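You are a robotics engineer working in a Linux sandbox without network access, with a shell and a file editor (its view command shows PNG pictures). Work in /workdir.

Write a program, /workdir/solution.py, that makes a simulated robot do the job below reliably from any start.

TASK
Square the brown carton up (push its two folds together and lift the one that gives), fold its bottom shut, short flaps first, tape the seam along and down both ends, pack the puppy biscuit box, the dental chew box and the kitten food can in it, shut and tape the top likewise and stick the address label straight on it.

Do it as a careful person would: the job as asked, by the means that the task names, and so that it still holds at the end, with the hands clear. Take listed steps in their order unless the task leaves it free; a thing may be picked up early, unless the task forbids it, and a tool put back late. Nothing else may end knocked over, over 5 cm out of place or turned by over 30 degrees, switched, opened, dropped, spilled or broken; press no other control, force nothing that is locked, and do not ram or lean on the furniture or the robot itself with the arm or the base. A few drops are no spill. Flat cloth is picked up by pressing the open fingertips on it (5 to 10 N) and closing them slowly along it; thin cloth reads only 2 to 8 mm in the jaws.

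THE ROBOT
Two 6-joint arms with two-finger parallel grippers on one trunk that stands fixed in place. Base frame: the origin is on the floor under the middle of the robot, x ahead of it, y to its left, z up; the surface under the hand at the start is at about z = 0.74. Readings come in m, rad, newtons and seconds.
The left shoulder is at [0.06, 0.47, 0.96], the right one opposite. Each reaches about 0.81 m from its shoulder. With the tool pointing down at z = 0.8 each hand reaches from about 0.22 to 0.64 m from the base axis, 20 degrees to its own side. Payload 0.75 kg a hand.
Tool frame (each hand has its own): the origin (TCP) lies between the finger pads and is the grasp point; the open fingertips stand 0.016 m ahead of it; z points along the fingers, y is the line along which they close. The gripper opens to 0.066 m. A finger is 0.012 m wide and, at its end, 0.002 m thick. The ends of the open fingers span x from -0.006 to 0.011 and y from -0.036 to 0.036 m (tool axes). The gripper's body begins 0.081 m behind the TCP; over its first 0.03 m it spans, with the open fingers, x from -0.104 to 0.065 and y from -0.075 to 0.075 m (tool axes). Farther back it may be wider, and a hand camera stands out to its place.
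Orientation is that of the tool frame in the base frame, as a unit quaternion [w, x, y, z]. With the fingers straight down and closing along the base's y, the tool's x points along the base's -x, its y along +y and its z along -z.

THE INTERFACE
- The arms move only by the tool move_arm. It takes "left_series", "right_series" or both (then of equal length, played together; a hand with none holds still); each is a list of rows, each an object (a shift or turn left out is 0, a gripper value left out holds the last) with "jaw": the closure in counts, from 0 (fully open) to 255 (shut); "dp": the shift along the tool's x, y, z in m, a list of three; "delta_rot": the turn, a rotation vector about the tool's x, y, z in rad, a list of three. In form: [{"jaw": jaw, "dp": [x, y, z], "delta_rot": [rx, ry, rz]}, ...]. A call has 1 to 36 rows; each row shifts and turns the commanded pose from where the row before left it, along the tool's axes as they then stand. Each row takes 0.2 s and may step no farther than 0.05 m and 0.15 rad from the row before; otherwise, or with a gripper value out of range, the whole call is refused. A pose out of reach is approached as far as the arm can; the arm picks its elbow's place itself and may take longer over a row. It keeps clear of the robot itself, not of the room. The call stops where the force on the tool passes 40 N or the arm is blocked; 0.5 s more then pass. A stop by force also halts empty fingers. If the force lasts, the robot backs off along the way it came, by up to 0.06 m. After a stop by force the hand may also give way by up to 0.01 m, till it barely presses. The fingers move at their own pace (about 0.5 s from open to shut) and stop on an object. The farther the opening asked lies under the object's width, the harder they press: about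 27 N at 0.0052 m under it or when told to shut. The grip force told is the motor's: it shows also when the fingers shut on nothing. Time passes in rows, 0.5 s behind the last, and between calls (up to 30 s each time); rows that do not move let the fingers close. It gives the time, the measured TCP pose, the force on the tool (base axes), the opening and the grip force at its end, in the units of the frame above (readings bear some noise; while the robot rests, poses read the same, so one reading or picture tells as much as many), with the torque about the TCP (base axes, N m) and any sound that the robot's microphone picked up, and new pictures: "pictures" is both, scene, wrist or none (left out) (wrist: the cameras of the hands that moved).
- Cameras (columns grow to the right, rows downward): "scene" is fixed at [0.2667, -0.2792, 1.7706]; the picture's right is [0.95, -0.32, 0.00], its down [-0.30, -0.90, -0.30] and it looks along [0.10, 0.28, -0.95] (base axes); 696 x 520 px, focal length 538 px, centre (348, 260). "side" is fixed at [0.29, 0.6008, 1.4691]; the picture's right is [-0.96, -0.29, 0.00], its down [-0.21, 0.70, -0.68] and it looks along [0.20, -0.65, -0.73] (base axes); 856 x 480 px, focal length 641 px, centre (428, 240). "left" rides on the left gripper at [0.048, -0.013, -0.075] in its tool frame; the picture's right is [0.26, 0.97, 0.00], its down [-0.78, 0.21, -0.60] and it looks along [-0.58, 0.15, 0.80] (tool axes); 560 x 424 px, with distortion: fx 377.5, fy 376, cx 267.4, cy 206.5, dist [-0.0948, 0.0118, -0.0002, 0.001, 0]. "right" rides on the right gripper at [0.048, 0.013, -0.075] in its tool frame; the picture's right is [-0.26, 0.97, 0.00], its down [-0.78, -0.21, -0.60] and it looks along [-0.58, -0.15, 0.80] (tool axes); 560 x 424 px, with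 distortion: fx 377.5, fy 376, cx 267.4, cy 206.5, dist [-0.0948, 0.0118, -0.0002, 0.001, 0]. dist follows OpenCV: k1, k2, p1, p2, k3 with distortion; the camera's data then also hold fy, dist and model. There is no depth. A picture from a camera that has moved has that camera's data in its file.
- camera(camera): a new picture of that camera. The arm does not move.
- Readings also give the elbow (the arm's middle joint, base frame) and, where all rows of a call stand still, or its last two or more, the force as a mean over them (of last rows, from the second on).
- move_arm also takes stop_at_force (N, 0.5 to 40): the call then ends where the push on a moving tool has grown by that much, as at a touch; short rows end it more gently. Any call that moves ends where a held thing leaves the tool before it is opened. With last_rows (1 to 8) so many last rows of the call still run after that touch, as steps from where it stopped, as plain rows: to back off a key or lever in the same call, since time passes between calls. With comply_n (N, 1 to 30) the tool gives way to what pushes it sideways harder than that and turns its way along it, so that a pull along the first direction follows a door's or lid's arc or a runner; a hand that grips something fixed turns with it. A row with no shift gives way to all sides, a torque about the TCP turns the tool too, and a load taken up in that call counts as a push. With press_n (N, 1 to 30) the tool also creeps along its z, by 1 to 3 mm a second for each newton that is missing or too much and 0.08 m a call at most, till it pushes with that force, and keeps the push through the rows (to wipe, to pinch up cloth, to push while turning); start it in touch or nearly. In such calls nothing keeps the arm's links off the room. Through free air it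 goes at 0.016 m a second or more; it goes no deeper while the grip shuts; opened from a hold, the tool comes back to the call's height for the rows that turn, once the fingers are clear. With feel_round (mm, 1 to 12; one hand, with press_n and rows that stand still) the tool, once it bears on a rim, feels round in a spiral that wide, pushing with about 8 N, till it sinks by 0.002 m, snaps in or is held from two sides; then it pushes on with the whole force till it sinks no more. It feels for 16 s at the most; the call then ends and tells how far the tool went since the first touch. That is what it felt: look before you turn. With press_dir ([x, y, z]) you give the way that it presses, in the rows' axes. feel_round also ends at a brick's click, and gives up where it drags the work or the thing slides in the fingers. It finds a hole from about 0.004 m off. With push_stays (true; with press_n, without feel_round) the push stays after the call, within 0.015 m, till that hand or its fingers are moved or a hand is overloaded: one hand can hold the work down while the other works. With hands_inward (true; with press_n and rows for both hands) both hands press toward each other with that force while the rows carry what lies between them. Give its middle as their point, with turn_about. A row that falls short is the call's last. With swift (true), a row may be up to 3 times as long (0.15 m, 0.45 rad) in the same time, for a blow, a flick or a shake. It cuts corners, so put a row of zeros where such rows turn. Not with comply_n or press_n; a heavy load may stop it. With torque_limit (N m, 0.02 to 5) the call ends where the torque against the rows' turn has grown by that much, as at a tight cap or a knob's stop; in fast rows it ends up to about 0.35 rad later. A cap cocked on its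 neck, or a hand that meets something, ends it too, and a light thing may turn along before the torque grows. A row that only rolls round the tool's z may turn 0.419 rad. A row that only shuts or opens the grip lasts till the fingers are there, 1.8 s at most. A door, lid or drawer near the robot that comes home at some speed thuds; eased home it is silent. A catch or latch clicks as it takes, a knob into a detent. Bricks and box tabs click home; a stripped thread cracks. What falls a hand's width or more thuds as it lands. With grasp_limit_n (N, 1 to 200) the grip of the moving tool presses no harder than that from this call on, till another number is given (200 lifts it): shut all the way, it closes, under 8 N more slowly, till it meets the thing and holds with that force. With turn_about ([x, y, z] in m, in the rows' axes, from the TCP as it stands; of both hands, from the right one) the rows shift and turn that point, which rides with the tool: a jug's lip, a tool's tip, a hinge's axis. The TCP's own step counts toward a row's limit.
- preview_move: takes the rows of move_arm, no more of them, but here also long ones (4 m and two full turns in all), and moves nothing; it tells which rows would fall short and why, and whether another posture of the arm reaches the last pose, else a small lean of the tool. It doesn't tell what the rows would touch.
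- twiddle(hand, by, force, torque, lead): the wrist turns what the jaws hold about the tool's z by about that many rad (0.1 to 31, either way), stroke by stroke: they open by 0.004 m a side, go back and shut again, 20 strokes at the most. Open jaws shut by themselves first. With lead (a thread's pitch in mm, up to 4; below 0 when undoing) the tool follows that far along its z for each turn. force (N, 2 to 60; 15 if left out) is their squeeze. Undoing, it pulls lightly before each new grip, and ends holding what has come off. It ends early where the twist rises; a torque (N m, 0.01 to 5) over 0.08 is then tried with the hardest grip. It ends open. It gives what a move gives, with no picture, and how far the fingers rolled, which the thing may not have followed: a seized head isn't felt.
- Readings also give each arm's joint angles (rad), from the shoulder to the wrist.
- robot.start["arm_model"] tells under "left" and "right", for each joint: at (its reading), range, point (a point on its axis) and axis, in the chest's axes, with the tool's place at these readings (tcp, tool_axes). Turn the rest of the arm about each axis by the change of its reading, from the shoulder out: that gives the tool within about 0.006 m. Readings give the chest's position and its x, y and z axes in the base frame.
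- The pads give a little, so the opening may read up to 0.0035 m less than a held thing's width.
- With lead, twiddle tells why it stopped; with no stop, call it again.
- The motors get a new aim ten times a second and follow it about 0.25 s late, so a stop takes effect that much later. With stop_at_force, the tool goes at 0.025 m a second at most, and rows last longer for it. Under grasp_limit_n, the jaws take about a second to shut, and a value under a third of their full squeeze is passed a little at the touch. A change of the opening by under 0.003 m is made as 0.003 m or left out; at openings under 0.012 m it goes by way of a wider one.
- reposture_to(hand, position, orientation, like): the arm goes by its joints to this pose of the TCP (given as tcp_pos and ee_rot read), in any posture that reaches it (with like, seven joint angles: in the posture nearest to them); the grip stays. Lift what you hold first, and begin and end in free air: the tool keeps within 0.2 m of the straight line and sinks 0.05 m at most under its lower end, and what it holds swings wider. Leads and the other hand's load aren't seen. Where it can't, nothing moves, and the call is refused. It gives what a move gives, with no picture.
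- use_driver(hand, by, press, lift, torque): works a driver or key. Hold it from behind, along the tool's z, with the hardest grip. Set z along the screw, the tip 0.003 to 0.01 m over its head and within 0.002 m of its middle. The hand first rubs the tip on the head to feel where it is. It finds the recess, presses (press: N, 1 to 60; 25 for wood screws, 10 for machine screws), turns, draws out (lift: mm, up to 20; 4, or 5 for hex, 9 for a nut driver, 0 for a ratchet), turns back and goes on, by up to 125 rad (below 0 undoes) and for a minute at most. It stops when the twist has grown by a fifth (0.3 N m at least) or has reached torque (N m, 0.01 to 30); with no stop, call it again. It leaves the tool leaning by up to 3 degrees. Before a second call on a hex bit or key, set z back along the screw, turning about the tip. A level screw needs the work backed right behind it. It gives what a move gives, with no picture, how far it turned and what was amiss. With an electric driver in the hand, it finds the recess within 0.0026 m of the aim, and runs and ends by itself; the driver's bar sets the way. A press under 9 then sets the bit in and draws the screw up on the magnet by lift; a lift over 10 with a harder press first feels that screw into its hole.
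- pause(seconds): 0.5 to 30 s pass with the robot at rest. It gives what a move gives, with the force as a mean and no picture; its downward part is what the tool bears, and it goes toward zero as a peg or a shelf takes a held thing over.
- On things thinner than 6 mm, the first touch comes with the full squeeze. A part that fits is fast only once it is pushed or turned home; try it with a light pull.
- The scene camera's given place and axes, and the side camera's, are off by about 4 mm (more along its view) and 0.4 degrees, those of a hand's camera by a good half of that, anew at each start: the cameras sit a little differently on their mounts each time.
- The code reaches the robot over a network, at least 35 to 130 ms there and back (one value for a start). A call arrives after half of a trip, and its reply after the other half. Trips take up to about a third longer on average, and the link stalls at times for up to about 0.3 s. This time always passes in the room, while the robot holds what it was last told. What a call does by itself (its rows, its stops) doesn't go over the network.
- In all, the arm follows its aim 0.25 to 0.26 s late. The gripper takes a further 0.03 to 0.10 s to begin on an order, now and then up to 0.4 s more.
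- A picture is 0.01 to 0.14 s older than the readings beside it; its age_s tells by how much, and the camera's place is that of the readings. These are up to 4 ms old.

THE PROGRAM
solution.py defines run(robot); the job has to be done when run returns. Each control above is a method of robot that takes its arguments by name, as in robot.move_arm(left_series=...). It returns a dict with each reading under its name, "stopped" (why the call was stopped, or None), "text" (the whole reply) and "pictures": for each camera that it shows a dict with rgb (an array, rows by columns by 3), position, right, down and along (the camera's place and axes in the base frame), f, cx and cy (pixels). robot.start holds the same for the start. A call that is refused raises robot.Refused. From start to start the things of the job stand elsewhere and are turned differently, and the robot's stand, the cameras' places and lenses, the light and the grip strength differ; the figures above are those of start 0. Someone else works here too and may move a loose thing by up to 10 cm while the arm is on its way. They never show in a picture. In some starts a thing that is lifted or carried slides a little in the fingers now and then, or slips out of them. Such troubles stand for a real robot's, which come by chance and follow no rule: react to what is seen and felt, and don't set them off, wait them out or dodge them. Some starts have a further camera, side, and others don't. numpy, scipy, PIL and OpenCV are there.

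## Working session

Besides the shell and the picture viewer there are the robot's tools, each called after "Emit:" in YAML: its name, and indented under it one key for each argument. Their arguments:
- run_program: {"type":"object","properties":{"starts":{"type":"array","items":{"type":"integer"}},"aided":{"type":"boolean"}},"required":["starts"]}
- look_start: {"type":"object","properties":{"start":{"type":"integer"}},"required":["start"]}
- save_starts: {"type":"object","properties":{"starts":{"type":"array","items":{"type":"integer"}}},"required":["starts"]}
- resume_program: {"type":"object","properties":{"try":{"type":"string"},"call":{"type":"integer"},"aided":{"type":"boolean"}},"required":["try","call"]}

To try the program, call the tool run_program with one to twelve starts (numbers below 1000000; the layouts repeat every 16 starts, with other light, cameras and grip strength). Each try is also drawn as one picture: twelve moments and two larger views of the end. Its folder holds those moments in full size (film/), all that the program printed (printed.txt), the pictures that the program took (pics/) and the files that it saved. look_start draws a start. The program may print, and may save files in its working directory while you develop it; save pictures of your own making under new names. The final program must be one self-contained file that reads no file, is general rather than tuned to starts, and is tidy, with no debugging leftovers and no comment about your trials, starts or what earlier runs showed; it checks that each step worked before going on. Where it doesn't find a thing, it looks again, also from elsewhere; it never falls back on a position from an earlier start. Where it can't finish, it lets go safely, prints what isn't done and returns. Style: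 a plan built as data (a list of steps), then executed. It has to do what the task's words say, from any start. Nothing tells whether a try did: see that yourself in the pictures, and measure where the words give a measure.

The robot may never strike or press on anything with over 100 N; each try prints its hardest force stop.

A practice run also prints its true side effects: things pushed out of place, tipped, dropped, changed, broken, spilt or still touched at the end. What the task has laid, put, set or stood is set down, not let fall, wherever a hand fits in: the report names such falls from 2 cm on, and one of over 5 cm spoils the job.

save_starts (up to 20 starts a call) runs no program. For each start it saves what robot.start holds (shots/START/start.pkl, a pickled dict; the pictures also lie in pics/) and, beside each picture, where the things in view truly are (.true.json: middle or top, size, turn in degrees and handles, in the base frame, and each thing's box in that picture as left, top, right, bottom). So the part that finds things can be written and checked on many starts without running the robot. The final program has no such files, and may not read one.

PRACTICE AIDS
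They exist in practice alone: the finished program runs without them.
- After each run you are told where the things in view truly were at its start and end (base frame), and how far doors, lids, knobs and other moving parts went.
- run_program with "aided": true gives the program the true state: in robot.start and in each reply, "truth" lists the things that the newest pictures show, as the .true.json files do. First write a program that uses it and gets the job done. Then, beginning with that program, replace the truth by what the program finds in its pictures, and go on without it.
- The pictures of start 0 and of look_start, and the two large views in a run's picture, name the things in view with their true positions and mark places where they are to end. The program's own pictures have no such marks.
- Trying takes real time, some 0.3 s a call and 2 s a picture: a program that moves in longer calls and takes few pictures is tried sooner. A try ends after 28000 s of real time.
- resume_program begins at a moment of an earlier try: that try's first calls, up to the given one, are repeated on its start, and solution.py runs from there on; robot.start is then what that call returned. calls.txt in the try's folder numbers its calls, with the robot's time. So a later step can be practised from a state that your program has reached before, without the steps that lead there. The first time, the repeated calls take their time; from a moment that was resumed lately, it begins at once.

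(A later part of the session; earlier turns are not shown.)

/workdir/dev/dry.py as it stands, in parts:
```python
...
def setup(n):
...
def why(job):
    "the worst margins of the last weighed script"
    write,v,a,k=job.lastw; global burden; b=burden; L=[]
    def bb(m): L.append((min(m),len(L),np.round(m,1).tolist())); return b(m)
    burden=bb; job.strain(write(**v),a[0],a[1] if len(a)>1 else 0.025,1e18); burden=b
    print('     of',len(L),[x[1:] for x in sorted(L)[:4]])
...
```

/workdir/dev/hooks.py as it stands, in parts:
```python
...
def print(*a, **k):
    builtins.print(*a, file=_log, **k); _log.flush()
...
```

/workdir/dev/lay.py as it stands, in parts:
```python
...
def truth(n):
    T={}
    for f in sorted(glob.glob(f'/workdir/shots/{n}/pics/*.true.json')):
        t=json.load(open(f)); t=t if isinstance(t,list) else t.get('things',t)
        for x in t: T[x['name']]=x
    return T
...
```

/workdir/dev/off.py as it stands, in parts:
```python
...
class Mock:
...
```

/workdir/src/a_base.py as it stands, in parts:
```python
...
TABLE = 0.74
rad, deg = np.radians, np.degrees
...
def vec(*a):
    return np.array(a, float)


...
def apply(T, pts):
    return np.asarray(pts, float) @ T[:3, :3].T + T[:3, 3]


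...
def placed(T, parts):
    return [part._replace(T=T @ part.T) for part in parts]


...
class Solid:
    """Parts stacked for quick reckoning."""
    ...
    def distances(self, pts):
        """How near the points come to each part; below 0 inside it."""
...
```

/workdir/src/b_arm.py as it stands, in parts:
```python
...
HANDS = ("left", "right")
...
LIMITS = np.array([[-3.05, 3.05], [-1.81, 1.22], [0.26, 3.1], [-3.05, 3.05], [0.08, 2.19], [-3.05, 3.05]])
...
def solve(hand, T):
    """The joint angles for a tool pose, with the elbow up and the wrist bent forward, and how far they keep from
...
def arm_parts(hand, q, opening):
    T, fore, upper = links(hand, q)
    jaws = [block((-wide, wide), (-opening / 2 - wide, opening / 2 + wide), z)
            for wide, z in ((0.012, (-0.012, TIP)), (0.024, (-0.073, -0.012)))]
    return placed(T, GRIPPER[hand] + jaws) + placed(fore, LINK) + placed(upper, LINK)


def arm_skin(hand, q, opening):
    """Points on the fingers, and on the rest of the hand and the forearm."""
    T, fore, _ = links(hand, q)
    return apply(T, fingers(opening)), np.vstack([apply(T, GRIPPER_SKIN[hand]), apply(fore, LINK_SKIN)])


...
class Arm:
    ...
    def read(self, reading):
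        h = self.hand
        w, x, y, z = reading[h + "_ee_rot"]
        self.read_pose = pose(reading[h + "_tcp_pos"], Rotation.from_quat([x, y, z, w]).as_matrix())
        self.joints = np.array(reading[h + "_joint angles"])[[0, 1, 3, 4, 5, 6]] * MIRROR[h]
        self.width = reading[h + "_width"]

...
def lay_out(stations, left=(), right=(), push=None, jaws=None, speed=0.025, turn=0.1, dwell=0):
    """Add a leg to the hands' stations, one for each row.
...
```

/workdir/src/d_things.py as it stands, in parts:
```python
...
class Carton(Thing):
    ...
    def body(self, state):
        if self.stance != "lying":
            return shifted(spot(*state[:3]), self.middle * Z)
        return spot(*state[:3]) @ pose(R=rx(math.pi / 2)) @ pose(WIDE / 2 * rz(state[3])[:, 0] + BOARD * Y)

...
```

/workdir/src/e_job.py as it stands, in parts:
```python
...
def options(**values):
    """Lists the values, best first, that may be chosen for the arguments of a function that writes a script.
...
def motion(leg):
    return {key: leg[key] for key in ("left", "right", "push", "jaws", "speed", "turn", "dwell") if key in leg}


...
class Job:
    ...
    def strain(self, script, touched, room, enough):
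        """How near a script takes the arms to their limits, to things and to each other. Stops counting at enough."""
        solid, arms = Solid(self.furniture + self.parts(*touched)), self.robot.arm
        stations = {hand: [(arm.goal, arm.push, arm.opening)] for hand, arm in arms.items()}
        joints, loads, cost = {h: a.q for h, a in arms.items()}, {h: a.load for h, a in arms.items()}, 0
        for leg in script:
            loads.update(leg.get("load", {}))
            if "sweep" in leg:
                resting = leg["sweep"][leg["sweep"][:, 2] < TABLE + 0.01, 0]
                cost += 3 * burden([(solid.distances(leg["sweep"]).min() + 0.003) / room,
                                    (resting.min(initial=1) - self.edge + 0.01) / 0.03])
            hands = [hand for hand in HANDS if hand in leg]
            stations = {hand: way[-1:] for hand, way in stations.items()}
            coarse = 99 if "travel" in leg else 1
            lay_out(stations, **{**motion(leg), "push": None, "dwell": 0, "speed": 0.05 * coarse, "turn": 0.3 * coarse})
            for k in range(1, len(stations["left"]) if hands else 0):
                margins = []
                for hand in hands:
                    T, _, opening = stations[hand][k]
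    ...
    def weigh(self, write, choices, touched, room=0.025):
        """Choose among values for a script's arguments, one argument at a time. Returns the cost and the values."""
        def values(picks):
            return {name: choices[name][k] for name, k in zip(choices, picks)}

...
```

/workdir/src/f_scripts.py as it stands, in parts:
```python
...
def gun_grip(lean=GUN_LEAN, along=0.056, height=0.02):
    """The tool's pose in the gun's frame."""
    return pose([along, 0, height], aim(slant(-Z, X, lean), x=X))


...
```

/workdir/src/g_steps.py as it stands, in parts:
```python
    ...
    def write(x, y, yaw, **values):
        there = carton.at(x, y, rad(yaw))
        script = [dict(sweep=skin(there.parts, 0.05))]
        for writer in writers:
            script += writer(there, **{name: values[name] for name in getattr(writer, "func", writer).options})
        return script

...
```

```bash
cd /workdir && for f in dev/*.py mont.py show.sh last.sh; do echo "=== $f"; cat $f; done; ls runs | tail -3; ls runs/088* 
```

```text
=== dev/dry.py
"""dry.py layouts... : run the plan on the kinematic mock, with the finder stubbed"""
exec(open('/workdir/dev/off.py').read())
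sys.path.insert(0,'/workdir/dev'); from lay import truth
import os
def setup(n):
    m=Mock(n); job=Job(m); T=truth(n); c=T['brown carton']
    job.carton.state=vec(*c['centre'][:2],rad(c['yaw']+180),rad(178),0,0,0,0)
    for g in job.goods: t=T[g.name]; g.state=vec(*t['centre'][:2],rad(t['yaw']))
    t=T['address label']; job.label.state=vec(*t['centre'][:2],rad(t['yaw']+90))
    f=f'/tmp/gun{n}.pkl'
    if not os.path.exists(f):
        V=[View(k,d) for k,d in m.start['pictures'].items()]; job.gun.sure=0.2
        locate(job.gun,V,[],vec(0.38,-0.45,0),(0.17,0.22),0.8); pickle.dump(job.gun.state,open(f,'wb'))
    job.gun.state=pickle.load(open(f,'rb'))
    job.edge=0.225 if n in (2,3,6,10,12) else 0.275; job.furnish()
    for h in HANDS: job.robot.anchor(h)
    return m,job
Job.find=lambda s,*a,**k: True
Eyes.shoot=lambda s,c: None
measure_grip=lambda job: gun_grip(49,0.05,0.016)
def holds(*a): return lambda r: None
def arrived(*a): return lambda r: None
_rd=Mock.reading
def rd(s): r=_rd(s); r['text']='rip snap'; return r
Mock.reading=rd
_w=Job.weigh; OUT=[]
def w(s,write,choices,*a,**k):
    t=time.time(); c,v=_w(s,write,choices,*a,**k); name=getattr(write,'func',write).__name__
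    OUT.append(f"{name[:14]}={c:.1f}"+(f"({time.time()-t:.0f}s)" if time.time()-t>3 else '')+('['+' '.join(f'{n[:9]}:{x}' for n,x in v.items() if x!=choices[n][0])+']' if VERB or c>3 else '')); s.lastw=(write,v,a,k); return c,v
Job.weigh=w
def why(job):
    "the worst margins of the last weighed script"
    write,v,a,k=job.lastw; global burden; b=burden; L=[]
    def bb(m): L.append((min(m),len(L),np.round(m,1).tolist())); return b(m)
    burden=bb; job.strain(write(**v),a[0],a[1] if len(a)>1 else 0.025,1e18); burden=b
    print('     of',len(L),[x[1:] for x in sorted(L)[:4]])
VERB='-v' in sys.argv
if __name__=='__main__':
  for n in [int(a) for a in sys.argv[1:] if a[0]!='-'] or range(16):
    m,job=setup(n); print('==',n,'gun',job.gun.state); t0=time.time()
    for st in PLAN[1:]:
        OUT.clear()
        try: st.act(job)
        except Failure as e: print('  FAIL',st.what,e,' '.join(OUT)); why(job); break
        o=[x for x in OUT if VERB or float(x.split('=')[1].split('(')[0].split('[')[0])>3]
        if o or VERB: print(f'  {st.what[:22]:22s} t={m.t:.0f}',' '.join(o))
    print('  end t',round(m.t),'calls',m.n,'cpu',round(time.time()-t0))
=== dev/hooks.py


# ======== development hooks
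import pickle, builtins, time, zlib
np.set_printoptions(suppress=True, precision=3, linewidth=220)
_log = open('log.txt', 'w')
def print(*a, **k):
    builtins.print(*a, file=_log, **k); _log.flush()
class Link:
    def __init__(s, robot, n=0): s._r = robot; s.start = robot.start; s.n = n; s.Refused = robot.Refused; s.last = robot.start; s.truth = {}; s.t = 0
    def __getattr__(s, name):
        f = getattr(s._r, name)
        def call(**k):
            r = f(**k); s.n += 1; s.t = r.get('time', s.t)
            if name != 'camera': s.truth = {}
            s.truth.update({t['name']: t for t in r.get('truth', [])})
            for l in r['text'].split('\n'):
                if name != 'camera' and ':' in l and not any(w in l.split(':')[0] for w in ('time','tcp_pos','ee_rot','wrist_force','moment','width','finger_force','joint angles','elbow','chest','allow a turn','stops so far','mean force','truth')): print('   TXT', s.n, l[:150])
            return r
        return call
=== dev/lay.py
import json,glob
def truth(n):
    T={}
    for f in sorted(glob.glob(f'/workdir/shots/{n}/pics/*.true.json')):
        t=json.load(open(f)); t=t if isinstance(t,list) else t.get('things',t)
        for x in t: T[x['name']]=x
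    return T
if __name__=='__main__':
  for n in range(16):
    T=truth(n); s=f'{n:2d} '
    for k,a in (('brown carton','C'),('puppy biscuit box','bis'),('dental chew box','chew'),('kitten food can','can'),('address label','lab'),('red tape gun','gun')):
        t=T.get(k)
        if t is None: s+=f'{a} -- '; continue
        c=t['handles'][0] if a=='gun' else t['centre']; s+=f"{a} {c[0]:.2f},{c[1]:.2f},{t['yaw']:.0f} "
    o=[(t['centre'][1],k,t['centre'][0],t['foot_top_z'][1]) for k,t in T.items() if 'foot_top_z' in t and not any(w in k for w in('carton','biscuit','chew box','food can','label','tape gun')) and t['centre'][1]<0.36]
    print(s,'|',' '.join(f'{k[:9]}({x:.2f},{y:.2f},{z:.2f})' for y,k,x,z in sorted(o)[:3]))
=== dev/off.py
import glob,pickle,sys,time,json
for f in sorted(glob.glob('/workdir/src/*.py')): exec(compile(open(f).read(),f,'exec'))
np.set_printoptions(suppress=True,precision=3,linewidth=220)
class Fake:
    class Refused(Exception): pass
    def __init__(s,start): s.start=start
def view_of(d):
    v=View.__new__(View); v.__dict__.update(d); v.maps={}; return v
class Mock:
    "kinematic stand-in for the robot"
    class Refused(Exception): pass
    def __init__(s,n):
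        s.start=pickle.load(open(f'/workdir/shots/{n}/start.pkl','rb')); s.t=0; s.n=0; s.truth={}
        s.T={h:Arm(h,s.start).read_pose for h in HANDS}; s.w={h:OPEN for h in HANDS}; s.q={h:Arm(h,s.start).joints for h in HANDS}; s.A={h:Arm(h,s.start) for h in HANDS}
    def reading(s):
        r=dict(time=round(s.t,1),stopped=None,text='',pictures={}); s.n+=1
        for h in HANDS:
            q=solve(h,s.T[h])[0]; q=q-s.A[h].weight_lag(q); s.q[h]=q; T=forward(h,q)[0]; x,y,z,w=Rotation.from_matrix(T[:3,:3]).as_quat()
            r.update({h+'_tcp_pos':T[:3,3].tolist(),h+'_ee_rot':[w,x,y,z],h+'_joint angles':np.insert(q*MIRROR[h],2,0).tolist(),h+'_wrist_force':[0,0,0],h+'_width':s.w[h]})
        return r
    def move_arm(s,left_series,right_series,grasp_limit_n=0):
        assert 1<=len(left_series)==len(right_series)<=36
        for h,rows in zip(HANDS,(left_series,right_series)):
            for r in rows:
                json.dumps(r); assert np.linalg.norm(r['dp'])<=0.05 and np.linalg.norm(r['delta_rot'])<=0.15 and 0<=r['jaw']<=255
                s.T[h]=s.T[h]@pose(r['dp'],rot(r['delta_rot'])); s.w[h]=OPEN*(1-r['jaw']/255)
        s.t+=0.2*len(left_series)+0.65; return s.reading()
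    def reposture_to(s,hand,position,orientation,like):
        w,x,y,z=orientation; s.T[hand]=pose(position,Rotation.from_quat([x,y,z,w]).as_matrix()); s.t+=1; return s.reading()
    def camera(s,camera): s.n+=1; s.t+=0.1; return dict(text='',pictures={camera:s.start['pictures'][camera]})
def survey_of(run):
    d=pickle.load(open(f'/workdir/runs/{run}/views.pkl','rb')); r=Robot(Fake(d['start'])); e=Eyes(r); V=[view_of(v) for v in d['views']]
    for v in V:
        if v.camera in HANDS:
            for f in np.split(fingers(OPEN),2): v.hide(apply(v.T@inv(e.mount[v.camera]),np.vstack([f,f+0.004*X])),12)
    return r,e,V,d['truth']

def draw(v,parts,box=None,size=(420,320),others=()):
    im=v.rgb[...,::-1].copy(); S=Solid(parts); k,p,d=outline(S,v.T[:3,3]); P=np.einsum('nij,nj->ni',S.T[k,:3,:3],p)+S.T[k,:3,3]
    e=v.T[:3,3]; ok=Solid(parts+list(others)).entries(e,unit(P-e)).min(0)>np.linalg.norm(P-e,axis=1)-0.0006; px=v.project(P[ok])
    lo,hi=px.min(0)-20,px.max(0)+20; lo=np.maximum(lo,0); hi=np.minimum(hi,im.shape[1::-1]); s=min(np.array(size)/np.maximum(hi-lo,30))
    im=cv2.warpAffine(im,np.array([[s,0,-lo[0]*s],[0,s,-lo[1]*s]]),size)
    for q in (px-lo)*s: cv2.circle(im,(int(round(q[0])),int(round(q[1]))),1,(255,255,0),-1)
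    return im
def sheet(ims,cols,f='/workdir/v/m.png'):
    ims=list(ims); ims+=[ims[0]*0]*(-len(ims)%cols); cv2.imwrite(f,np.vstack([np.hstack(ims[i:i+cols]) for i in range(0,len(ims),cols)]))
=== dev/s1.py
SURVEY = [
    {"left": ((0.33, 0.20, 1.12), (0.42, 0.15, 0.76), 0), "right": ((0.35, -0.45, 1.12), (0.47, -0.48, 0.76), 0)},
    {"left": ((0.45, 0.30, 1.10), (0.40, 0.05, 0.76), 90), "right": ((0.48, -0.40, 1.10), (0.42, -0.15, 0.76), -90)},
    {"left": ((0.28, 0.35, 1.05), (0.58, 0.10, 0.80), 0), "right": ((0.28, -0.13, 1.08), (0.55, 0.05, 0.78), 0)},
    {"left": ((0.25, 0.05, 1.10), (0.48, -0.15, 0.76), -45), "right": ((0.30, -0.38, 1.10), (0.70, -0.15, 0.85), 60)},
    {"left": ((0.30, 0.08, 1.15), (0.70, 0.00, 0.85), 45), "right": ((0.25, -0.28, 1.15), (0.45, -0.22, 0.76), -45)},
    {"left": ((0.48, 0.14, 1.12), (0.35, 0.08, 0.76), -90), "right": ((0.42, -0.22, 1.12), (0.47, -0.48, 0.76), 90)},
    {"left": ((0.42, 0.22, 1.20), (0.48, -0.15, 0.76), 0), "right": ((0.48, -0.22, 1.12), (0.35, -0.22, 0.76), 150)},
    {"left": ((0.22, 0.25, 1.15), (0.45, -0.05, 0.78), 0), "right": ((0.24, -0.48, 1.15), (0.48, -0.12, 0.78), 0)},
]
UNKNOWN = [block((0.175, 1.2), (-1, 1), (0.7, 0.88)), block((0.64, 1.2), (-1, 1), (0.7, 1.2))]
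def viewpoint(eyes, hand, eye, target, roll):
    best = []
    for k, T in enumerate(eyes.poses(hand, vec(*eye), vec(*target))):
        q = posture(hand, T)
        if q is None or slack(q) < 0.15: continue
        if Solid(STAND + UNKNOWN).distances(np.vstack(eyes.robot.arm[hand].skin(q, OPEN))).min() < 0.02: continue
        best.append((abs(wrap(rad(15 * k - roll))), k, T))
    return min(best)[2]
def run(link):
    link = Link(link); r = Robot(link); e = Eyes(r); views = []; truth = {}
    for h in HANDS: r.anchor(h)
    for s in SURVEY:
        r.travel(STAND + UNKNOWN, {h: viewpoint(e, h, *s[h]) for h in HANDS})
        views += [e.shoot(h) for h in HANDS]; truth.update(link.truth)
        print(link.n, link.t, [(1000 * a.miss).round() for a in r.arm.values()], r.left.q.round(1), r.right.q.round(1))
    views += [e.shoot(c) for c in e.fixed]; truth.update(link.truth)
    pickle.dump(dict(views=[v.__dict__ for v in views], truth=truth, start={k: v for k, v in link.start.items() if k != 'truth'}), open('views.pkl', 'wb'))
=== dev/t1.py
exec(open('/workdir/dev/off.py').read())
ims=[]
for n in (1,2,4,12):
    V,T,P=pickle.load(open(f'/tmp/cal{n}.pkl','rb')); V=[view_of(v) for v in V]
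    c=Carton(); G=[Good('puppy biscuit box',(0.105,0.052,0.038),'orange+white',0.1),Good('dental chew box',(0.08,0.045,0.032),'green+white',0.1),Good('kitten food can',(0.056,0.056,0.038),'purple+white',0.1)]
    jobs=[(c,vec(0.43,-0.1,rad(90),rad(178),0,0,0,0),(0.15,0.2),0.6),(gun(),vec(0.38,-0.45,0),(0.15,0.2),0.8),(label(),vec(0.55,0.12,0),(0.12,0.2),0.6)]+[(g,vec(0.42,0.12,0),(0.2,0.25),4) for g in G]
    print(n,'edge',table_edge(V))
    for th,near,reach,turn in jobs:
        t=time.time(); ok=locate(th,V,[],near,reach,turn); t=time.time()-t
        if not ok: print('  ',th.name,'NOT FOUND'); continue
        tr=T[th.name if th.name!='tape gun' else 'red tape gun']; c0=vec(*(tr['handles'][0] if 'gun' in th.name else tr['centre'])[:2]); y0=rad(tr['yaw']+(90 if 'label' in th.name else 0))
        bv=best_views(V,th.parts)
        print(f'   {th.name:18s} err',(1000*(th.state[:2]-c0)).round(1),round(deg(wrap(th.state[2]-y0,math.pi)),1),'q',np.round(agreement(th.shape,th.state,bv,[]),2),[round(agreement(th.shape,th.state,[v],[])[1],2).item() for v in bv],f'{t:.1f}s')
        if n==2 or (n==12 and th.name[0] in 'tba'): ims+=[draw(v,th.parts,size=(350,280)) for v in bv[:2 if n==2 else 1]]
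sheet(ims,4)
=== mont.py
#!/usr/bin/env python3
"""mont.py out.png cols scale files... : labelled contact sheet"""
import sys,os
from PIL import Image, ImageDraw
out,cols,sc=sys.argv[1],int(sys.argv[2]),float(sys.argv[3]); fs=sys.argv[4:]
ims=[]
for f in fs:
    crop=None
    if '@' in f: f,c=f.split('@'); crop=tuple(map(int,c.split(',')))
    im=Image.open(f).convert('RGB')
    if crop: im=im.crop(crop)
    im=im.resize((int(im.width*sc),int(im.height*sc)),Image.LANCZOS)
    d=ImageDraw.Draw(im); d.rectangle((0,0,150,12),fill='black'); d.text((2,0),f.split('/')[-3][-9:]+' '+os.path.basename(f)[:-4] if f.count('/')>1 else os.path.basename(f),fill='yellow'); ims.append(im)
w=max(i.width for i in ims); h=max(i.height for i in ims); rows=(len(ims)+cols-1)//cols
W=Image.new('RGB',(w*cols,h*rows))
for k,i in enumerate(ims): W.paste(i,((k%cols)*w,(k//cols)*h))
W.save(out)
=== show.sh
#!/bin/sh
# show.sh n cols scale [crop] : log and last n pictures of the last run
cd /workdir; d=$(./last.sh); cat $d/log.txt; rm -f v/m.png
[ "$1" -gt 0 ] && ./mont.py v/m.png $2 $3 $(ls $d/pics/*.png | grep -v /000_ | tail -$1 | sed "/side/s/\$/$4/") 2>/dev/null; true
=== last.sh
#!/bin/sh
ls -d /workdir/runs/* | sort | tail -1
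088_start12
088_start2
088_start4
runs/088_start1:
calls.txt
film
film.png
log.txt
pics
printed.txt
solution.py
views.pkl

runs/088_start12:
calls.txt
film
film.png
log.txt
pics
printed.txt
solution.py
views.pkl

runs/088_start2:
calls.txt
film
film.png
log.txt
pics
printed.txt
solution.py
views.pkl

runs/088_start4:
calls.txt
film
film.png
log.txt
pics
printed.txt
solution.py
views.pkl
```

```bash
cd /workdir && python3 - <<'E'
import sys; sys.path.insert(0,'dev')
from lay import truth
T=truth(0)
for k,v in T.items(): print(k,{a:b for a,b in v.items() if a not in('name','box')})
E
python3 dev/lay.py; ls runs | tail -30 | tr '\n' ' '; cat runs/088_start1/printed.txt | head; head -c 600 runs/088_start1/calls.txt; df -h /workdir | tail -1
```

```text
brown carton {'centre': [0.46, -0.113, 0.742], 'size': [0.24, 0.101, 0.004], 'yaw': -90.0, 'tilt': 0, 'foot_top_z': [0.74, 0.743]}
puppy biscuit box {'centre': [0.445, 0.137, 0.759], 'size': [0.105, 0.052, 0.038], 'yaw': -86.0, 'tilt': 0, 'foot_top_z': [0.74, 0.778]}
brown carton inside {'top': [0.415, -0.113, 0.828], 'size': [0.228, 0.158], 'yaw': -90.0}
dental chew box {'centre': [0.316, 0.192, 0.756], 'size': [0.08, 0.045, 0.032], 'yaw': 68.0, 'tilt': 0, 'foot_top_z': [0.74, 0.772]}
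kitten food can {'centre': [0.369, 0.095, 0.759], 'size': [0.056, 0.056, 0.038], 'yaw': -88.0, 'tilt': 0, 'foot_top_z': [0.74, 0.778]}
address label {'centre': [0.575, 0.147, 0.815], 'size': [0.076, 0.114, 0.0], 'yaw': -90.0, 'tilt': 0, 'foot_top_z': [0.814, 0.816]}
brown carton left bottom flap {'centre': [0.37, -0.077, 0.749], 'handles': [[0.335, -0.105, 0.75]], 'moves': 'turns', 'axis': [0.0, -1.0, 0.03], 'pivot': [0.413, -0.077, 0.749], 'now': 0.0, 'shut_open': [90.0, 0.0]}
brown carton front bottom flap {'centre': [0.366, -0.113, 0.742], 'handles': [[0.331, -0.074, 0.742]], 'moves': 'turns', 'axis': [0.0, 1.0, 0.0], 'pivot': [0.409, -0.113, 0.742], 'now': 0.0, 'shut_open': [90.0, 0.0]}
brown carton left wall {'centre': [0.46, -0.077, 0.749], 'moves': 'turns', 'axis': [-1.0, 0.0, 0.0], 'pivot': [0.46, -0.162, 0.75], 'now': 2.0, 'shut_open': [90.0, 0.0]}
orange ball {'centre': [0.327, 0.301, 0.762], 'size': [0.032, 0.032, 0.032], 'yaw': -90.0, 'tilt': 0, 'foot_top_z': [0.746, 0.778]}
brown carton back bottom flap {'centre': [0.366, -0.282, 0.752], 'handles': [[0.331, -0.321, 0.752]], 'moves': 'turns', 'axis': [0.0, -1.0, 0.0], 'pivot': [0.409, -0.282, 0.752], 'now': 0.0, 'shut_open': [90.0, 0.0]}
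blue ball {'centre': [0.389, 0.301, 0.762], 'size': [0.032, 0.032, 0.032], 'yaw': -90.0, 'tilt': 0, 'foot_top_z': [0.746, 0.778]}
brown carton back wall {'centre': [0.46, -0.282, 0.752], 'moves': 'turns', 'axis': [-1.0, 0.0, 0.0], 'pivot': [0.46, -0.402, 0.75], 'now': 178.0, 'shut_open': [90.0, 0.0]}
brown carton left top flap {'centre': [0.55, -0.077, 0.749], 'handles': [[0.585, -0.077, 0.749]], 'moves': 'turns', 'axis': [0.0, 1.0, -0.03], 'pivot': [0.507, -0.077, 0.749], 'now': 0.0, 'shut_open': [90.0, 0.0]}
brown carton front top flap {'centre': [0.554, -0.113, 0.742], 'handles': [[0.589, -0.113, 0.742]], 'moves': 'turns', 'axis': [0.0, -1.0, 0.0], 'pivot': [0.511, -0.113, 0.742], 'now': 0.0, 'shut_open': [90.0, 0.0]}
thumb nut {'centre': [0.47, 0.27, 0.747], 'size': [0.032, 0.032, 0.014], 'yaw': -90.0, 'tilt': 0, 'foot_top_z': [0.74, 0.754]}
 0 C 0.46,-0.11,-90 bis 0.45,0.14,-86 chew 0.32,0.19,68 can 0.37,0.10,-88 lab 0.57,0.15,-90 gun --  | thumb nut(0.47,0.27,0.75) blue ball(0.39,0.30,0.78) orange ba(0.33,0.30,0.78)
 1 C 0.46,-0.11,-90 bis 0.48,0.09,70 chew 0.31,0.22,93 can 0.32,0.09,77 lab 0.57,0.15,-90 gun --  | blue ball(0.39,0.30,0.78) orange ba(0.33,0.30,0.78)
 2 C 0.41,-0.15,-92 bis 0.42,0.12,24 chew 0.39,0.03,-9 can 0.29,0.04,-108 lab 0.54,0.05,-94 gun --  | pompom te(0.51,0.22,0.82) thumb nut(0.42,0.22,0.75) blue ball(0.34,0.25,0.78)
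 3 C 0.37,-0.19,-88 bis 0.41,0.07,-117 chew 0.32,0.17,-173 can 0.29,0.07,-81 lab 0.54,0.12,-95 gun --  | pompom te(0.51,0.22,0.82) thumb nut(0.42,0.22,0.75) blue ball(0.34,0.25,0.78)
 4 C 0.49,-0.01,-84 bis 0.47,0.21,-90 chew 0.36,0.30,-76 can 0.33,0.18,-85 lab 0.56,0.20,-87 gun --  | 
 5 C 0.46,-0.11,-90 bis 0.46,0.17,-101 chew 0.31,0.19,70 can 0.34,0.05,113 lab 0.57,0.15,-90 gun --  | pompom te(0.56,0.27,0.82) thumb nut(0.47,0.27,0.75) blue ball(0.39,0.30,0.78)
 6 C 0.37,-0.17,-92 bis 0.40,0.03,-146 chew 0.35,0.15,117 can 0.29,0.05,-75 lab 0.53,0.06,-82 gun --  | 
 7 C 0.44,-0.11,-96 bis 0.48,0.15,88 chew 0.34,0.22,1 can 0.36,0.09,114 lab 0.59,0.13,-105 gun --  | thumb nut(0.47,0.27,0.75) blue ball(0.39,0.30,0.78) orange ba(0.33,0.30,0.78)
 8 C 0.43,-0.14,-71 bis 0.42,0.10,88 chew 0.39,0.22,153 can 0.32,0.08,-88 lab 0.60,0.09,-84 gun --  | blue ball(0.39,0.30,0.78) orange ba(0.33,0.30,0.78)
 9 C 0.42,-0.13,-87 bis 0.48,0.12,15 chew 0.33,0.20,-179 can 0.34,0.10,113 lab 0.60,0.12,-100 gun --  | pompom te(0.56,0.27,0.82) thumb nut(0.47,0.27,0.75) blue ball(0.39,0.30,0.78)
10 C 0.44,-0.14,-93 bis 0.42,0.12,126 chew 0.30,0.15,15 can 0.29,0.04,-127 lab 0.53,0.09,-106 gun --  | blue ball(0.34,0.25,0.78) orange ba(0.28,0.25,0.78)
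11 C 0.37,-0.16,-76 bis 0.49,0.10,-74 chew 0.35,0.14,7 can 0.33,0.04,60 lab 0.60,0.08,-98 gun --  | thumb nut(0.47,0.27,0.75) blue ball(0.39,0.30,0.78) orange ba(0.33,0.30,0.78)
12 C 0.43,-0.10,-69 bis 0.43,0.14,103 chew 0.33,0.25,-136 can 0.28,0.02,-78 lab 0.54,0.15,-85 gun --  | blue ball(0.34,0.35,0.78)
13 C 0.40,-0.14,-89 bis 0.45,0.12,76 chew 0.38,0.23,4 can 0.32,0.08,-58 lab 0.56,0.12,-97 gun --  | pompom te(0.56,0.27,0.82) thumb nut(0.47,0.27,0.75) blue ball(0.39,0.30,0.78)
14 C 0.45,-0.14,-78 bis 0.43,0.10,179 chew 0.40,0.20,12 can 0.32,0.05,163 lab 0.59,0.13,-90 gun --  | thumb nut(0.47,0.27,0.75) blue ball(0.39,0.30,0.78) orange ba(0.33,0.30,0.78)
15 C 0.45,-0.13,-92 bis 0.48,0.13,35 chew 0.33,0.21,117 can 0.36,0.09,-91 lab 0.60,0.11,-81 gun --  | thumb nut(0.47,0.27,0.75) blue ball(0.39,0.30,0.78) orange ba(0.33,0.30,0.78)
069_start0 070_start0 071_start0 072_start0 073_start0 074_start0 075_start0 076_start0 077_start0 078_start0 079_start0 080_start0 081_start0 082_start0 083_start0 084_start0 085_start0 086_start0 087_start0 087_start1 087_start12 087_start2 087_start3 087_start4 087_start6 087_start8 088_start1 088_start12 088_start2 088_start4 1 0.8 s reposture_to
2 1.6 s reposture_to
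3 7.7 s move_arm
4 7.8 s camera
5 7.9 s camera
6 15.8 s move_arm
7 17.1 s move_arm
8 17.1 s camera
9 17.2 s camera
10 25.4 s move_arm
11 27.5 s move_arm
12 27.6 s camera
13 27.7 s camera
14 30.4 s move_arm
15 30.5 s camera
16 30.6 s camera
17 38.1 s move_arm
18 38.2 s camera
19 38.3 s camera
20 46.2 s move_arm
21 46.3 s camera
22 46.4 s camera
23 51.7 s move_arm
24 51.8 s camera
25 51.9 s camera
26 55.8 s move_arm
27 55.9 s camera
28 56.0 s camera
29 56.1 s camera
30 56.2 s camera
/dev/vda        252G  2.5G   79G   4% /
```

```bash
cd /workdir && python3 - <<'E'
s=open('dev/dry.py').read()
s=s.replace("_rd=Mock.reading","""_p=Job.perform
Job.perform=lambda s,script: _p(s,[{k:v for k,v in l.items() if k not in('check','feel')} for l in script])
_rd=Mock.reading""")
open('dev/dry.py','w').write(s)
E
timeout 550 python3 dev/dry.py 0 -v
```

```text
== 0 gun [ 0.378 -0.544  0.08 ]
  square the carton up   t=34 squaring=0.4[tilt:15 left_lean:15 right_lea:22 slide:0.09]
  stand the carton up    t=55 standing_up=0.1[left_tilt:20 right_til:15]
  fold the short flaps o t=77 write=0.0[] folding_short_=0.0[]
  FAIL shut and tape the bottom the arms have no room for shifting write=3848.3[x:0.38 yaw:-18 press_lea:30 hold_roll:1] shifting=18000.3[]
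     of 17 [(11, [2.5, -1.0]), (13, [2.6, -0.9]), (9, [2.6, -0.8]), (7, [2.9, -0.5])]
  end t 77 calls 18 cpu 3
```

```bash
cd /workdir && ls -t exp | head -30 | tr '\n' ' '; for r in 072 074 076 078 080 082 084 086; do echo "== $r"; ls runs/${r}_start0 | tr '\n' ' '; head -c 500 runs/${r}_start0/log.txt 2>/dev/null; done
```

```text
e64.py e63.py e62.py ylib.py e61.py e60.py e59.py e58.py e57.py e56.py e55.py e54.py e53.py e52.py e51.py e50.py e49.py e48.py e47.py e46.py e45.py e44.py e43.py e42.py e41.py e40.py e38.py e39.py e37.py e36.py == 072
calls.txt film film.png log.txt pics printed.txt solution.py state.pkl [235] x0.11 z0.2015 l30 f(0, 0, 0) roller[ 0.109 -0.001  0.205] F[ 0.215  1.286 -2.2  ] h[ 0.02  -0.     0.426] c[0.081 0.001 0.353] 
   TXT 236 heard: rip
[236] x0.11 z0.2015 l30 f(0, 0, -8) roller[ 0.107 -0.001  0.2  ] F[-0.232  1.314  8.8  ] h[0.017 0.001 0.42 ] c[ 0.079 -0.     0.348] 
   TXT 237 heard: rip
[237] x0.1 z0.2015 l30 f(0, 0, -8) roller[ 0.098 -0.008  0.199] F[2.884 2.419 0.7  ] h[ 0.009 -0.004  0.421] c[ 0.071 -0.006  0.348] 
[238] x0.09 z0.2015 l30 f(0, 0, -8) roller[ 0.088 -0.== 074
calls.txt film film.png log.txt pics printed.txt solution.py state.pkl [220] at t=545.1 C[0.365, -0.218, 0.876] yaw-23.0 tilt90 bbf=90.3 btf=-1.7 bw=90.1 fbf=90.3 ftf=2.8 lbf=90.0 lw=89.9 rbf=90.0 rw=89.9 
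      l tip[ 0.321 -0.092  0.929] e[ 2.  4. -3.] r[ 0.7 -0.4  0.2] F[ 1.8 -0.2 24.6] w0.066
      r tip[ 0.446 -0.538  0.75 ] e[-2. -3.  2.] r[ 0.   0.  -0.4] F[-2.2  0.1  2.8] w0.0401
[-0.3    0.454  2.431  2.575  0.469  0.213]
h[-0.037  0.002 -0.04 ] d[ 0.071 -0.018  0.06 ] theta 40.0
[225] wait t=551.8 C[0.365, -0.218, 0.876] yaw-23.0 tilt90 bbf=90.3 btf=-1.7 == 076
calls.txt film film.png log.txt printed.txt solution.py == 078
calls.txt film film.png log.txt pics printed.txt solution.py state.pkl [256] left off t=626.4 C[0.366, -0.216, 0.876] yaw-22.0 tilt90 bbf=90.3 bw=90.1 fbf=90.3 lbf=90.0 lw=89.9 rbf=90.0 
      l tip[ 0.316 -0.097  0.966] e[-3.  0.  4.] r[-0.3  0.1 -0.4] F[ 0.4  0.  -1.3] w0.066
      r tip[ 0.342 -0.088  1.117] e[-2. -4.  0.] r[-0.1  0.4 -0.3] F[1.5 2.  2.4] w0.0218
[263] left on t=644.3 C[0.366, -0.216, 0.876] yaw-22.0 tilt90 bbf=90.3 bw=90.1 fbf=90.2 lbf=90.0 lw=89.9 rbf=90.0 rw=89.9 
      l tip[ 0.394 -0.067  0.935] e[-2. -1.  4.] r[-0.7  0.2 -0. ] F[ 1.7 -1.6 == 080
calls.txt film film.png log.txt pics printed.txt solution.py state.pkl == 082
calls.txt film film.png log.txt pics printed.txt solution.py state.pkl [318] touch t=762.6 C[0.367, -0.216, 0.876] yaw-23.0 tilt90 bbf=90.3 bw=90.1 fbf=90.1 lbf=90.0 lw=89.9 rbf=90.0 rw=89.9 
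      l tip[ 0.432 -0.051  0.843] e[-2.  1.  1.] r[-0.1  0.1  0.2] F[-4.9  4.2  2. ] w0.0
      r tip[ 0.366 -0.218  0.844] e[-0. -2.  2.] r[-0.1 -0.2 -0. ] F[-1.  -1.3  2.1] w0.066
[319] squeeze t=763.4 C[0.366, -0.215, 0.876] yaw-23.0 tilt90 bbf=90.3 bw=90.1 fbf=90.1 lbf=90.0 lw=89.9 rbf=90.0 rw=89.9 
      l tip[ 0.433 -0.052  0.842] e[-1.  1.  0.] r[-0.   0.   0.3] F[-1.2 == 084
calls.txt film film.png log.txt pics printed.txt solution.py state.pkl [[ 0.924  0.382  0.     0.4  ]
 [-0.382  0.924  0.    -0.135]
 [-0.    -0.     1.     0.74 ]
 [ 0.     0.     0.     1.   ]]
[-0.851  0.69   1.756  1.749  0.723 -0.755]
[-0.851  0.69   1.756  1.749  0.723  2.387]
[315] over t=751.7 C[0.367, -0.215, 0.876] yaw-22.0 tilt90 bbf=90.3 bw=90.1 lbf=90.0 
      l tip[0.469 0.147 0.952] e[-1.  0.  2.] r[-0.4  0.  -0.1] F[ 1.1 -4.  -1. ] w0.03
[318] at t=755.5 C[0.367, -0.215, 0.876] yaw-22.0 tilt90 bw=90.1 
      l tip[0.53  0.148 0.811] e[-3.  1. -1.] r== 086
calls.txt film film.png log.txt pics printed.txt solution.py state.pkl [331] over t=773.8 C[0.367, -0.215, 0.876] yaw-22.0 tilt90 bbf=90.3 bw=90.1 fbf=90.1 lbf=90.0 lw=89.9 rbf=90.0 rw=89.9 
      l tip[ 0.378 -0.08   1.039] e[-2. -2.  0.] r[ 0.1  0.1 -0.1] F[-0.9  3.7 -0.3] w0.0
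(array([-0.01 ,  0.048,  0.27 ]), -111.0, 43, [0.973, 1.047], [])
-0.04 0.09 (array([-0.01 ,  0.047,  0.25 ]), -111.0, 44, [0.953, 1.028], [])
-0.04 0.07 (array([-0.011,  0.048,  0.231]), -111.0, 44, [0.934, 1.008], [])
-0.04 0.06 (array([-0.009,  0.047,  0.223]), -111.0, 40, [0.929, 0.998
```

```bash
cd /workdir && python3 - <<'E'
s=open('dev/dry.py').read()
a=s.index('def why(job)'); b=s.index("VERB=")
s=s[:a]+'''def explain(job,script,touched,room=0.025,top=6,lim=0.5):
    "labelled worst margins of a script"
    named=[('furn',p) for p in job.furniture]+[(t.name[:7],p) for t in job.things if t not in touched and all(t is not a.load.thing for a in job.robot.arm.values()) for p in t.parts]
    solid=Solid([p for _,p in named]); arms=job.robot.arm; L={}
    def note(i,what,m,raw): 
        if m<L.get((i,what),(9,))[0]: L[(i,what)]=(m,raw)
    def near(P): d=solid.distances(P); return named[d.argmin()][0],d.min()
    stations={h:[(a.goal,a.push,a.opening)] for h,a in arms.items()}; joints={h:a.q for h,a in arms.items()}; loads={h:a.load for h,a in arms.items()}
    for i,leg in enumerate(script):
        loads.update(leg.get('load',{}))
        if 'sweep' in leg:
            n,d=near(leg['sweep']); note(i,'sweep-'+n,(d+0.003)/room,d); rest=leg['sweep'][leg['sweep'][:,2]<TABLE+0.01,0].min(initial=1)-job.edge; note(i,'edge',(rest+0.01)/0.03,rest)
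        hands=[h for h in HANDS if h in leg]; stations={h:w[-1:] for h,w in stations.items()}; coarse=99 if 'travel' in leg else 1
        lay_out(stations,**{**motion(leg),'push':None,'dwell':0,'speed':0.05*coarse,'turn':0.3*coarse})
        for k in range(1,len(stations['left']) if hands else 0):
            for h in hands:
                T,_,o=stations[h][k]; last=joints[h]; joints[h],slack=solve(h,T); q=joints[h]; tips,body=arm_skin(h,q,o)
                m=np.concatenate([q-LIMITS[:,0],LIMITS[:,1]-q]); note(i,h[0]+('-reach' if slack<m.min()-1e-6 else f'-q{m.argmin()%6}'),slack/0.25,slack)
                note(i,h[0]+'-jump',(1.6*coarse-np.abs(q-last).max())/0.8,0)
                n,d=near(np.vstack([tips,apply(T,loads[h].skin)])); note(i,h[0]+'-tips-'+n,(d+0.008)/room,d)
                n,d=near(body); note(i,h[0]+'-body-'+n,(d+0.003)/room,d); d=body[:,2].min()-TABLE; note(i,h[0]+'-table',(d+0.003)/room,d)
            right=arm_parts('right',joints['right'],stations['right'][k][2])+placed(stations['right'][k][0],loads['right'].parts)
            d=Solid(right).distances(np.vstack(arm_skin('left',joints['left'],stations['left'][k][2]))).min(); note(i,'arms',(d+0.005)/0.025,d)
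    G={}
    for (i,w),(m,raw) in L.items():
        if m<lim: G.setdefault(w,[]).append((m,raw,i))
    return '; '.join(f"{w} {min(v)[1]:.3f}@{min(v)[2]}({min(x[2] for x in v)}-{max(x[2] for x in v)})" for w,v in sorted(G.items(),key=lambda kv:min(kv[1]))[:top])+f' /{len(script)}'
'''+s[b:]
s=s.replace("else '')); s.lastw=(write,v,a,k); return c,v","else '')+('\\n        '+explain(s,write(**v),*a)+'\\n       ' if c>LIM else '')); return c,v")
s=s.replace("; why(job); break","; break").replace("VERB='-v' in sys.argv","VERB='-v' in sys.argv; LIM=3")
open('dev/dry.py','w').write(s)
E
timeout 550 python3 dev/dry.py 0 -v
```

```text
== 0 gun [ 0.378 -0.544  0.08 ]
  square the carton up   t=34 squaring=0.4[tilt:15 left_lean:15 right_lea:22 slide:0.09]
  stand the carton up    t=55 standing_up=0.1[left_tilt:20 right_til:15]
  fold the short flaps o t=77 write=0.0[] folding_short_=0.0[]
  FAIL shut and tape the bottom the arms have no room for shifting write=3848.3[x:0.38 yaw:-18 press_lea:30 hold_roll:1]
        edge -0.038@0(0-0) /73
        shifting=18000.3[]
        edge -0.040@7(4-8) /12
       
  end t 77 calls 18 cpu 3
```

```bash
cd /workdir && python3 - <<'E'
s=open('src/e_job.py').read()
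s=s.replace("""                resting = leg["sweep"][leg["sweep"][:, 2] < TABLE + 0.01, 0]
""","""                resting = np.append(leg["sweep"][leg["sweep"][:, 2] < TABLE + 0.01, 0], 1)
""").replace("(resting.min(initial=1) - self.edge + 0.01) / 0.03])","(np.percentile(resting, 15) - self.edge + 0.01) / 0.03])")
open('src/e_job.py','w').write(s)
s=open('dev/dry.py').read()
s=s.replace("rest=leg['sweep'][leg['sweep'][:,2]<TABLE+0.01,0].min(initial=1)-job.edge","rest=np.percentile(np.append(leg['sweep'][leg['sweep'][:,2]<TABLE+0.01,0],1),15)-job.edge")
open('dev/dry.py','w').write(s)
E
timeout 550 python3 dev/dry.py 0 -v
```

```text
== 0 gun [ 0.378 -0.544  0.08 ]
  square the carton up   t=34 squaring=0.4[tilt:15 left_lean:15 right_lea:22 slide:0.09]
  stand the carton up    t=55 standing_up=0.1[left_tilt:20 right_til:15]
  fold the short flaps o t=77 write=0.0[] folding_short_=0.0[]
  shut and tape the bott t=254 write=1.6[x:0.38 press_lea:30 hold_roll:1] shifting=2.5[] write=1.6[press_lea:30 hold_roll:1] folding_long_f=0.0[press_lea:30] holding_shut=0.0[] taking_the_gun=0.0[] taping=0.1[] taping=0.1[] laying_the_gun=0.0[]
  turn the carton over   t=280 turning_over=0.1[x:0.42 y:-0.22 left_tilt:30 first_til:22 last_tilt:22]
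  pack the puppy biscuit t=335 passing_over=0.1[y:-0.02] packing=0.0[]
  pack the dental chew b t=397 passing_over=0.0[y:-0.02] packing=0.1[end:180]
  pack the kitten food c t=449 passing_over=0.0[y:-0.02] packing=0.0[]
  FAIL fold the short flaps of the top the arms have no room for shifting write=1.9[x:0.42 y:-0.09] shifting=16141.3[flap:1 along:0.04]
        sweep-puppy b -0.010@4(3-7); sweep-kitten  -0.000@8(8-8) /12
       
  end t 449 calls 117 cpu 10
```

```bash
cd /workdir && cat > dev/g1.py <<'E'
import sys; sys.argv=sys.argv[:1]+['0']
exec(open('/workdir/dev/dry.py').read().split("if __name__")[0])
Job.weigh=_w
m,job=setup(0); c=job.carton; c.stance='on flaps'; c.state=vec(0.4,-0.14,rad(-25),rad(90),1.4,0,1.4,0)
hanging=gun_grip(49,0.05,0.016)
for x,y,yaw in ((0.38,-0.14,-25),(0.40,-0.14,-25),(0.42,-0.14,-25),(0.40,-0.14,-35),(0.40,-0.18,-25),(0.40,-0.10,-25),(0.40,-0.14,-15)):
    k=c.at(x,y,rad(yaw)); print(x,y,yaw)
    for w in (folding_long_flaps,holding_shut,functools.partial(taping,gun=job.gun,grip=hanging)):
        f=functools.partial(w,k); cost,v=job.weigh(f,getattr(w,'func',w).options,(c,))
        print('   ',round(cost,2),list(v.values()),explain(job,f(**v),(c,)))
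E
python3 dev/g1.py
```

```text
0.38 -0.14 -25
    0.04 [0, 0, 30, 0]  /27
    1.24 [1, 38, 15] arms -0.003@1(0-1) /7
    0.0 [72, -55, -1, 0.03]  /38
0.4 -0.14 -25
    0.08 [15, 0, 30, 0]  /27
    1098.33 [1, 38, 0] arms -0.013@0(0-5) /7
    0.0 [72, -55, -1, 0.03]  /38
0.42 -0.14 -25
    0.08 [15, 0, 30, 0]  /27
    4239.08 [1, 38, 15] arms -0.019@0(0-6) /7
    1099.69 [72, -55, -1, 0.03] r-reach -0.083@0(0-0) /38
0.4 -0.14 -35
    0.14 [30, 0, 30, 30]  /27
    1088.2 [1, 38, 15] arms -0.012@0(0-5) /7
    0.0 [72, -55, -1, 0.03]  /38
0.4 -0.18 -25
    0.12 [30, 0, 30, 0]  /27
    2261.65 [1, 38, 0] arms -0.022@0(0-5) /7
    0.0 [72, -55, -1, 0.03]  /38
0.4 -0.1 -25
    0.04 [0, 0, 30, 0]  /27
    0.24 [1, 38, -15] arms 0.006@0(0-1) /7
    1005.53 [72, -55, -1, 0.03] r-q2 -0.005@0(0-0) /38
0.4 -0.14 -15
    0.04 [0, 0, 30, 0]  /27
    2127.92 [1, 38, 0] arms -0.013@0(0-2) /7
    3451.64 [72, -55, -1, 0.03] r-reach -0.243@0(0-6); r-q2 0.017@5(5-5) /38
```

```bash
cd /workdir && cat > dev/g1.py <<'E'
import sys; sys.argv=sys.argv[:1]+['0']
exec(open('/workdir/dev/dry.py').read().split("if __name__")[0])
Job.weigh=_w
m,job=setup(0); c=job.carton; c.stance='on flaps'; c.state=vec(0.4,-0.14,rad(-25),rad(90),1.4,0,1.4,0)
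hanging=gun_grip(49,0.05,0.016)
W=(folding_long_flaps,holding_shut,functools.partial(taping,gun=job.gun,grip=hanging))
ch={n:v for w in W for n,v in getattr(w,'func',w).options.items()}
for stance in ('on flaps','on bottom'):
  c.stance=stance
  for x,y,yaw in ((0.38,-0.14,-25),(0.40,-0.14,-25),(0.42,-0.14,-25),(0.40,-0.14,-35),(0.40,-0.18,-25),(0.40,-0.10,-25),(0.40,-0.14,-15),(0.42,-0.16,-40)):
    k=c.at(x,y,rad(yaw))
    f=lambda **v: sum((w(k,**{n:v[n] for n in getattr(w,'func',w).options}) for w in W),[])
    cost,v=job.weigh(f,ch,(c,))
    print(x,y,yaw,round(cost,2),{n:x for n,x in v.items() if x!=ch[n][0]},explain(job,f(**v),(c,),lim=0.7))
E
python3 dev/g1.py
```

```text
0.38 -0.14 -25 0.06 {'press_lean': 30, 'hold_roll': 1}  /72
0.4 -0.14 -25 0.1 {'left_swivel': 15, 'press_lean': 30, 'hold_roll': 1}  /72
0.42 -0.14 -25 1099.79 {'left_swivel': 15, 'press_lean': 30, 'hold_roll': 1} r-reach -0.083@34(34-34) /72
0.4 -0.14 -35 0.16 {'left_swivel': 30, 'press_lean': 30, 'press_swivel': 30, 'hold_roll': 1}  /72
0.4 -0.18 -25 0.14 {'left_swivel': 30, 'press_lean': 30, 'hold_roll': 1}  /72
0.4 -0.1 -25 1005.59 {'press_lean': 30, 'hold_roll': 1} r-q2 -0.005@34(34-34) /72
0.4 -0.14 -15 3451.7 {'press_lean': 30, 'hold_roll': 1} r-reach -0.243@34(34-40); r-q2 0.017@39(39-39) /72
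0.42 -0.16 -40 3445.68 {'left_swivel': 30, 'press_lean': 30, 'press_swivel': 30, 'hold_roll': 1} l-reach -0.196@26(26-26); l-q2 0.040@25(25-25) /72
0.38 -0.14 -25 0.2 {'right_swivel': 15, 'press_lean': 30, 'hold_roll': 1, 'last_lead': 55, 'rise': 0.09} l-q1 0.163@12(12-12); r-tips-furn 0.009@68(68-68) /72
0.4 -0.14 -25 0.2 {'left_swivel': 15, 'press_lean': 30, 'hold_roll': 1, 'last_lead': 55, 'rise': 0.09} r-q5 0.170@21(21-21) /72
0.42 -0.14 -25 0.14 {'left_swivel': 15, 'press_lean': 30, 'hold_roll': 1, 'last_lead': 62, 'rise': 0.06}  /72
0.4 -0.14 -35 0.23 {'left_swivel': 30, 'right_swivel': 15, 'press_lean': 30, 'press_swivel': 30, 'hold_roll': 1, 'last_lead': 62, 'rise': 0.06} r-tips-furn 0.009@70(70-70) /72
0.4 -0.18 -25 0.23 {'left_swivel': 30, 'press_lean': 30, 'hold_roll': 1, 'last_lead': 55, 'rise': 0.09}  /72
0.4 -0.1 -25 0.16 {'right_swivel': 15, 'press_lean': 30, 'hold_roll': 1, 'last_lead': 55, 'rise': 0.09}  /72
0.4 -0.14 -15 0.14 {'press_lean': 30, 'hold_roll': 1, 'last_lead': 55, 'rise': 0.09}  /72
0.42 -0.16 -40 0.37 {'left_swivel': 30, 'right_swivel': 15, 'press_lean': 30, 'press_swivel': 30, 'hold_roll': 1, 'last_lead': 62} l-q1 0.113@25(11-26) /72
```

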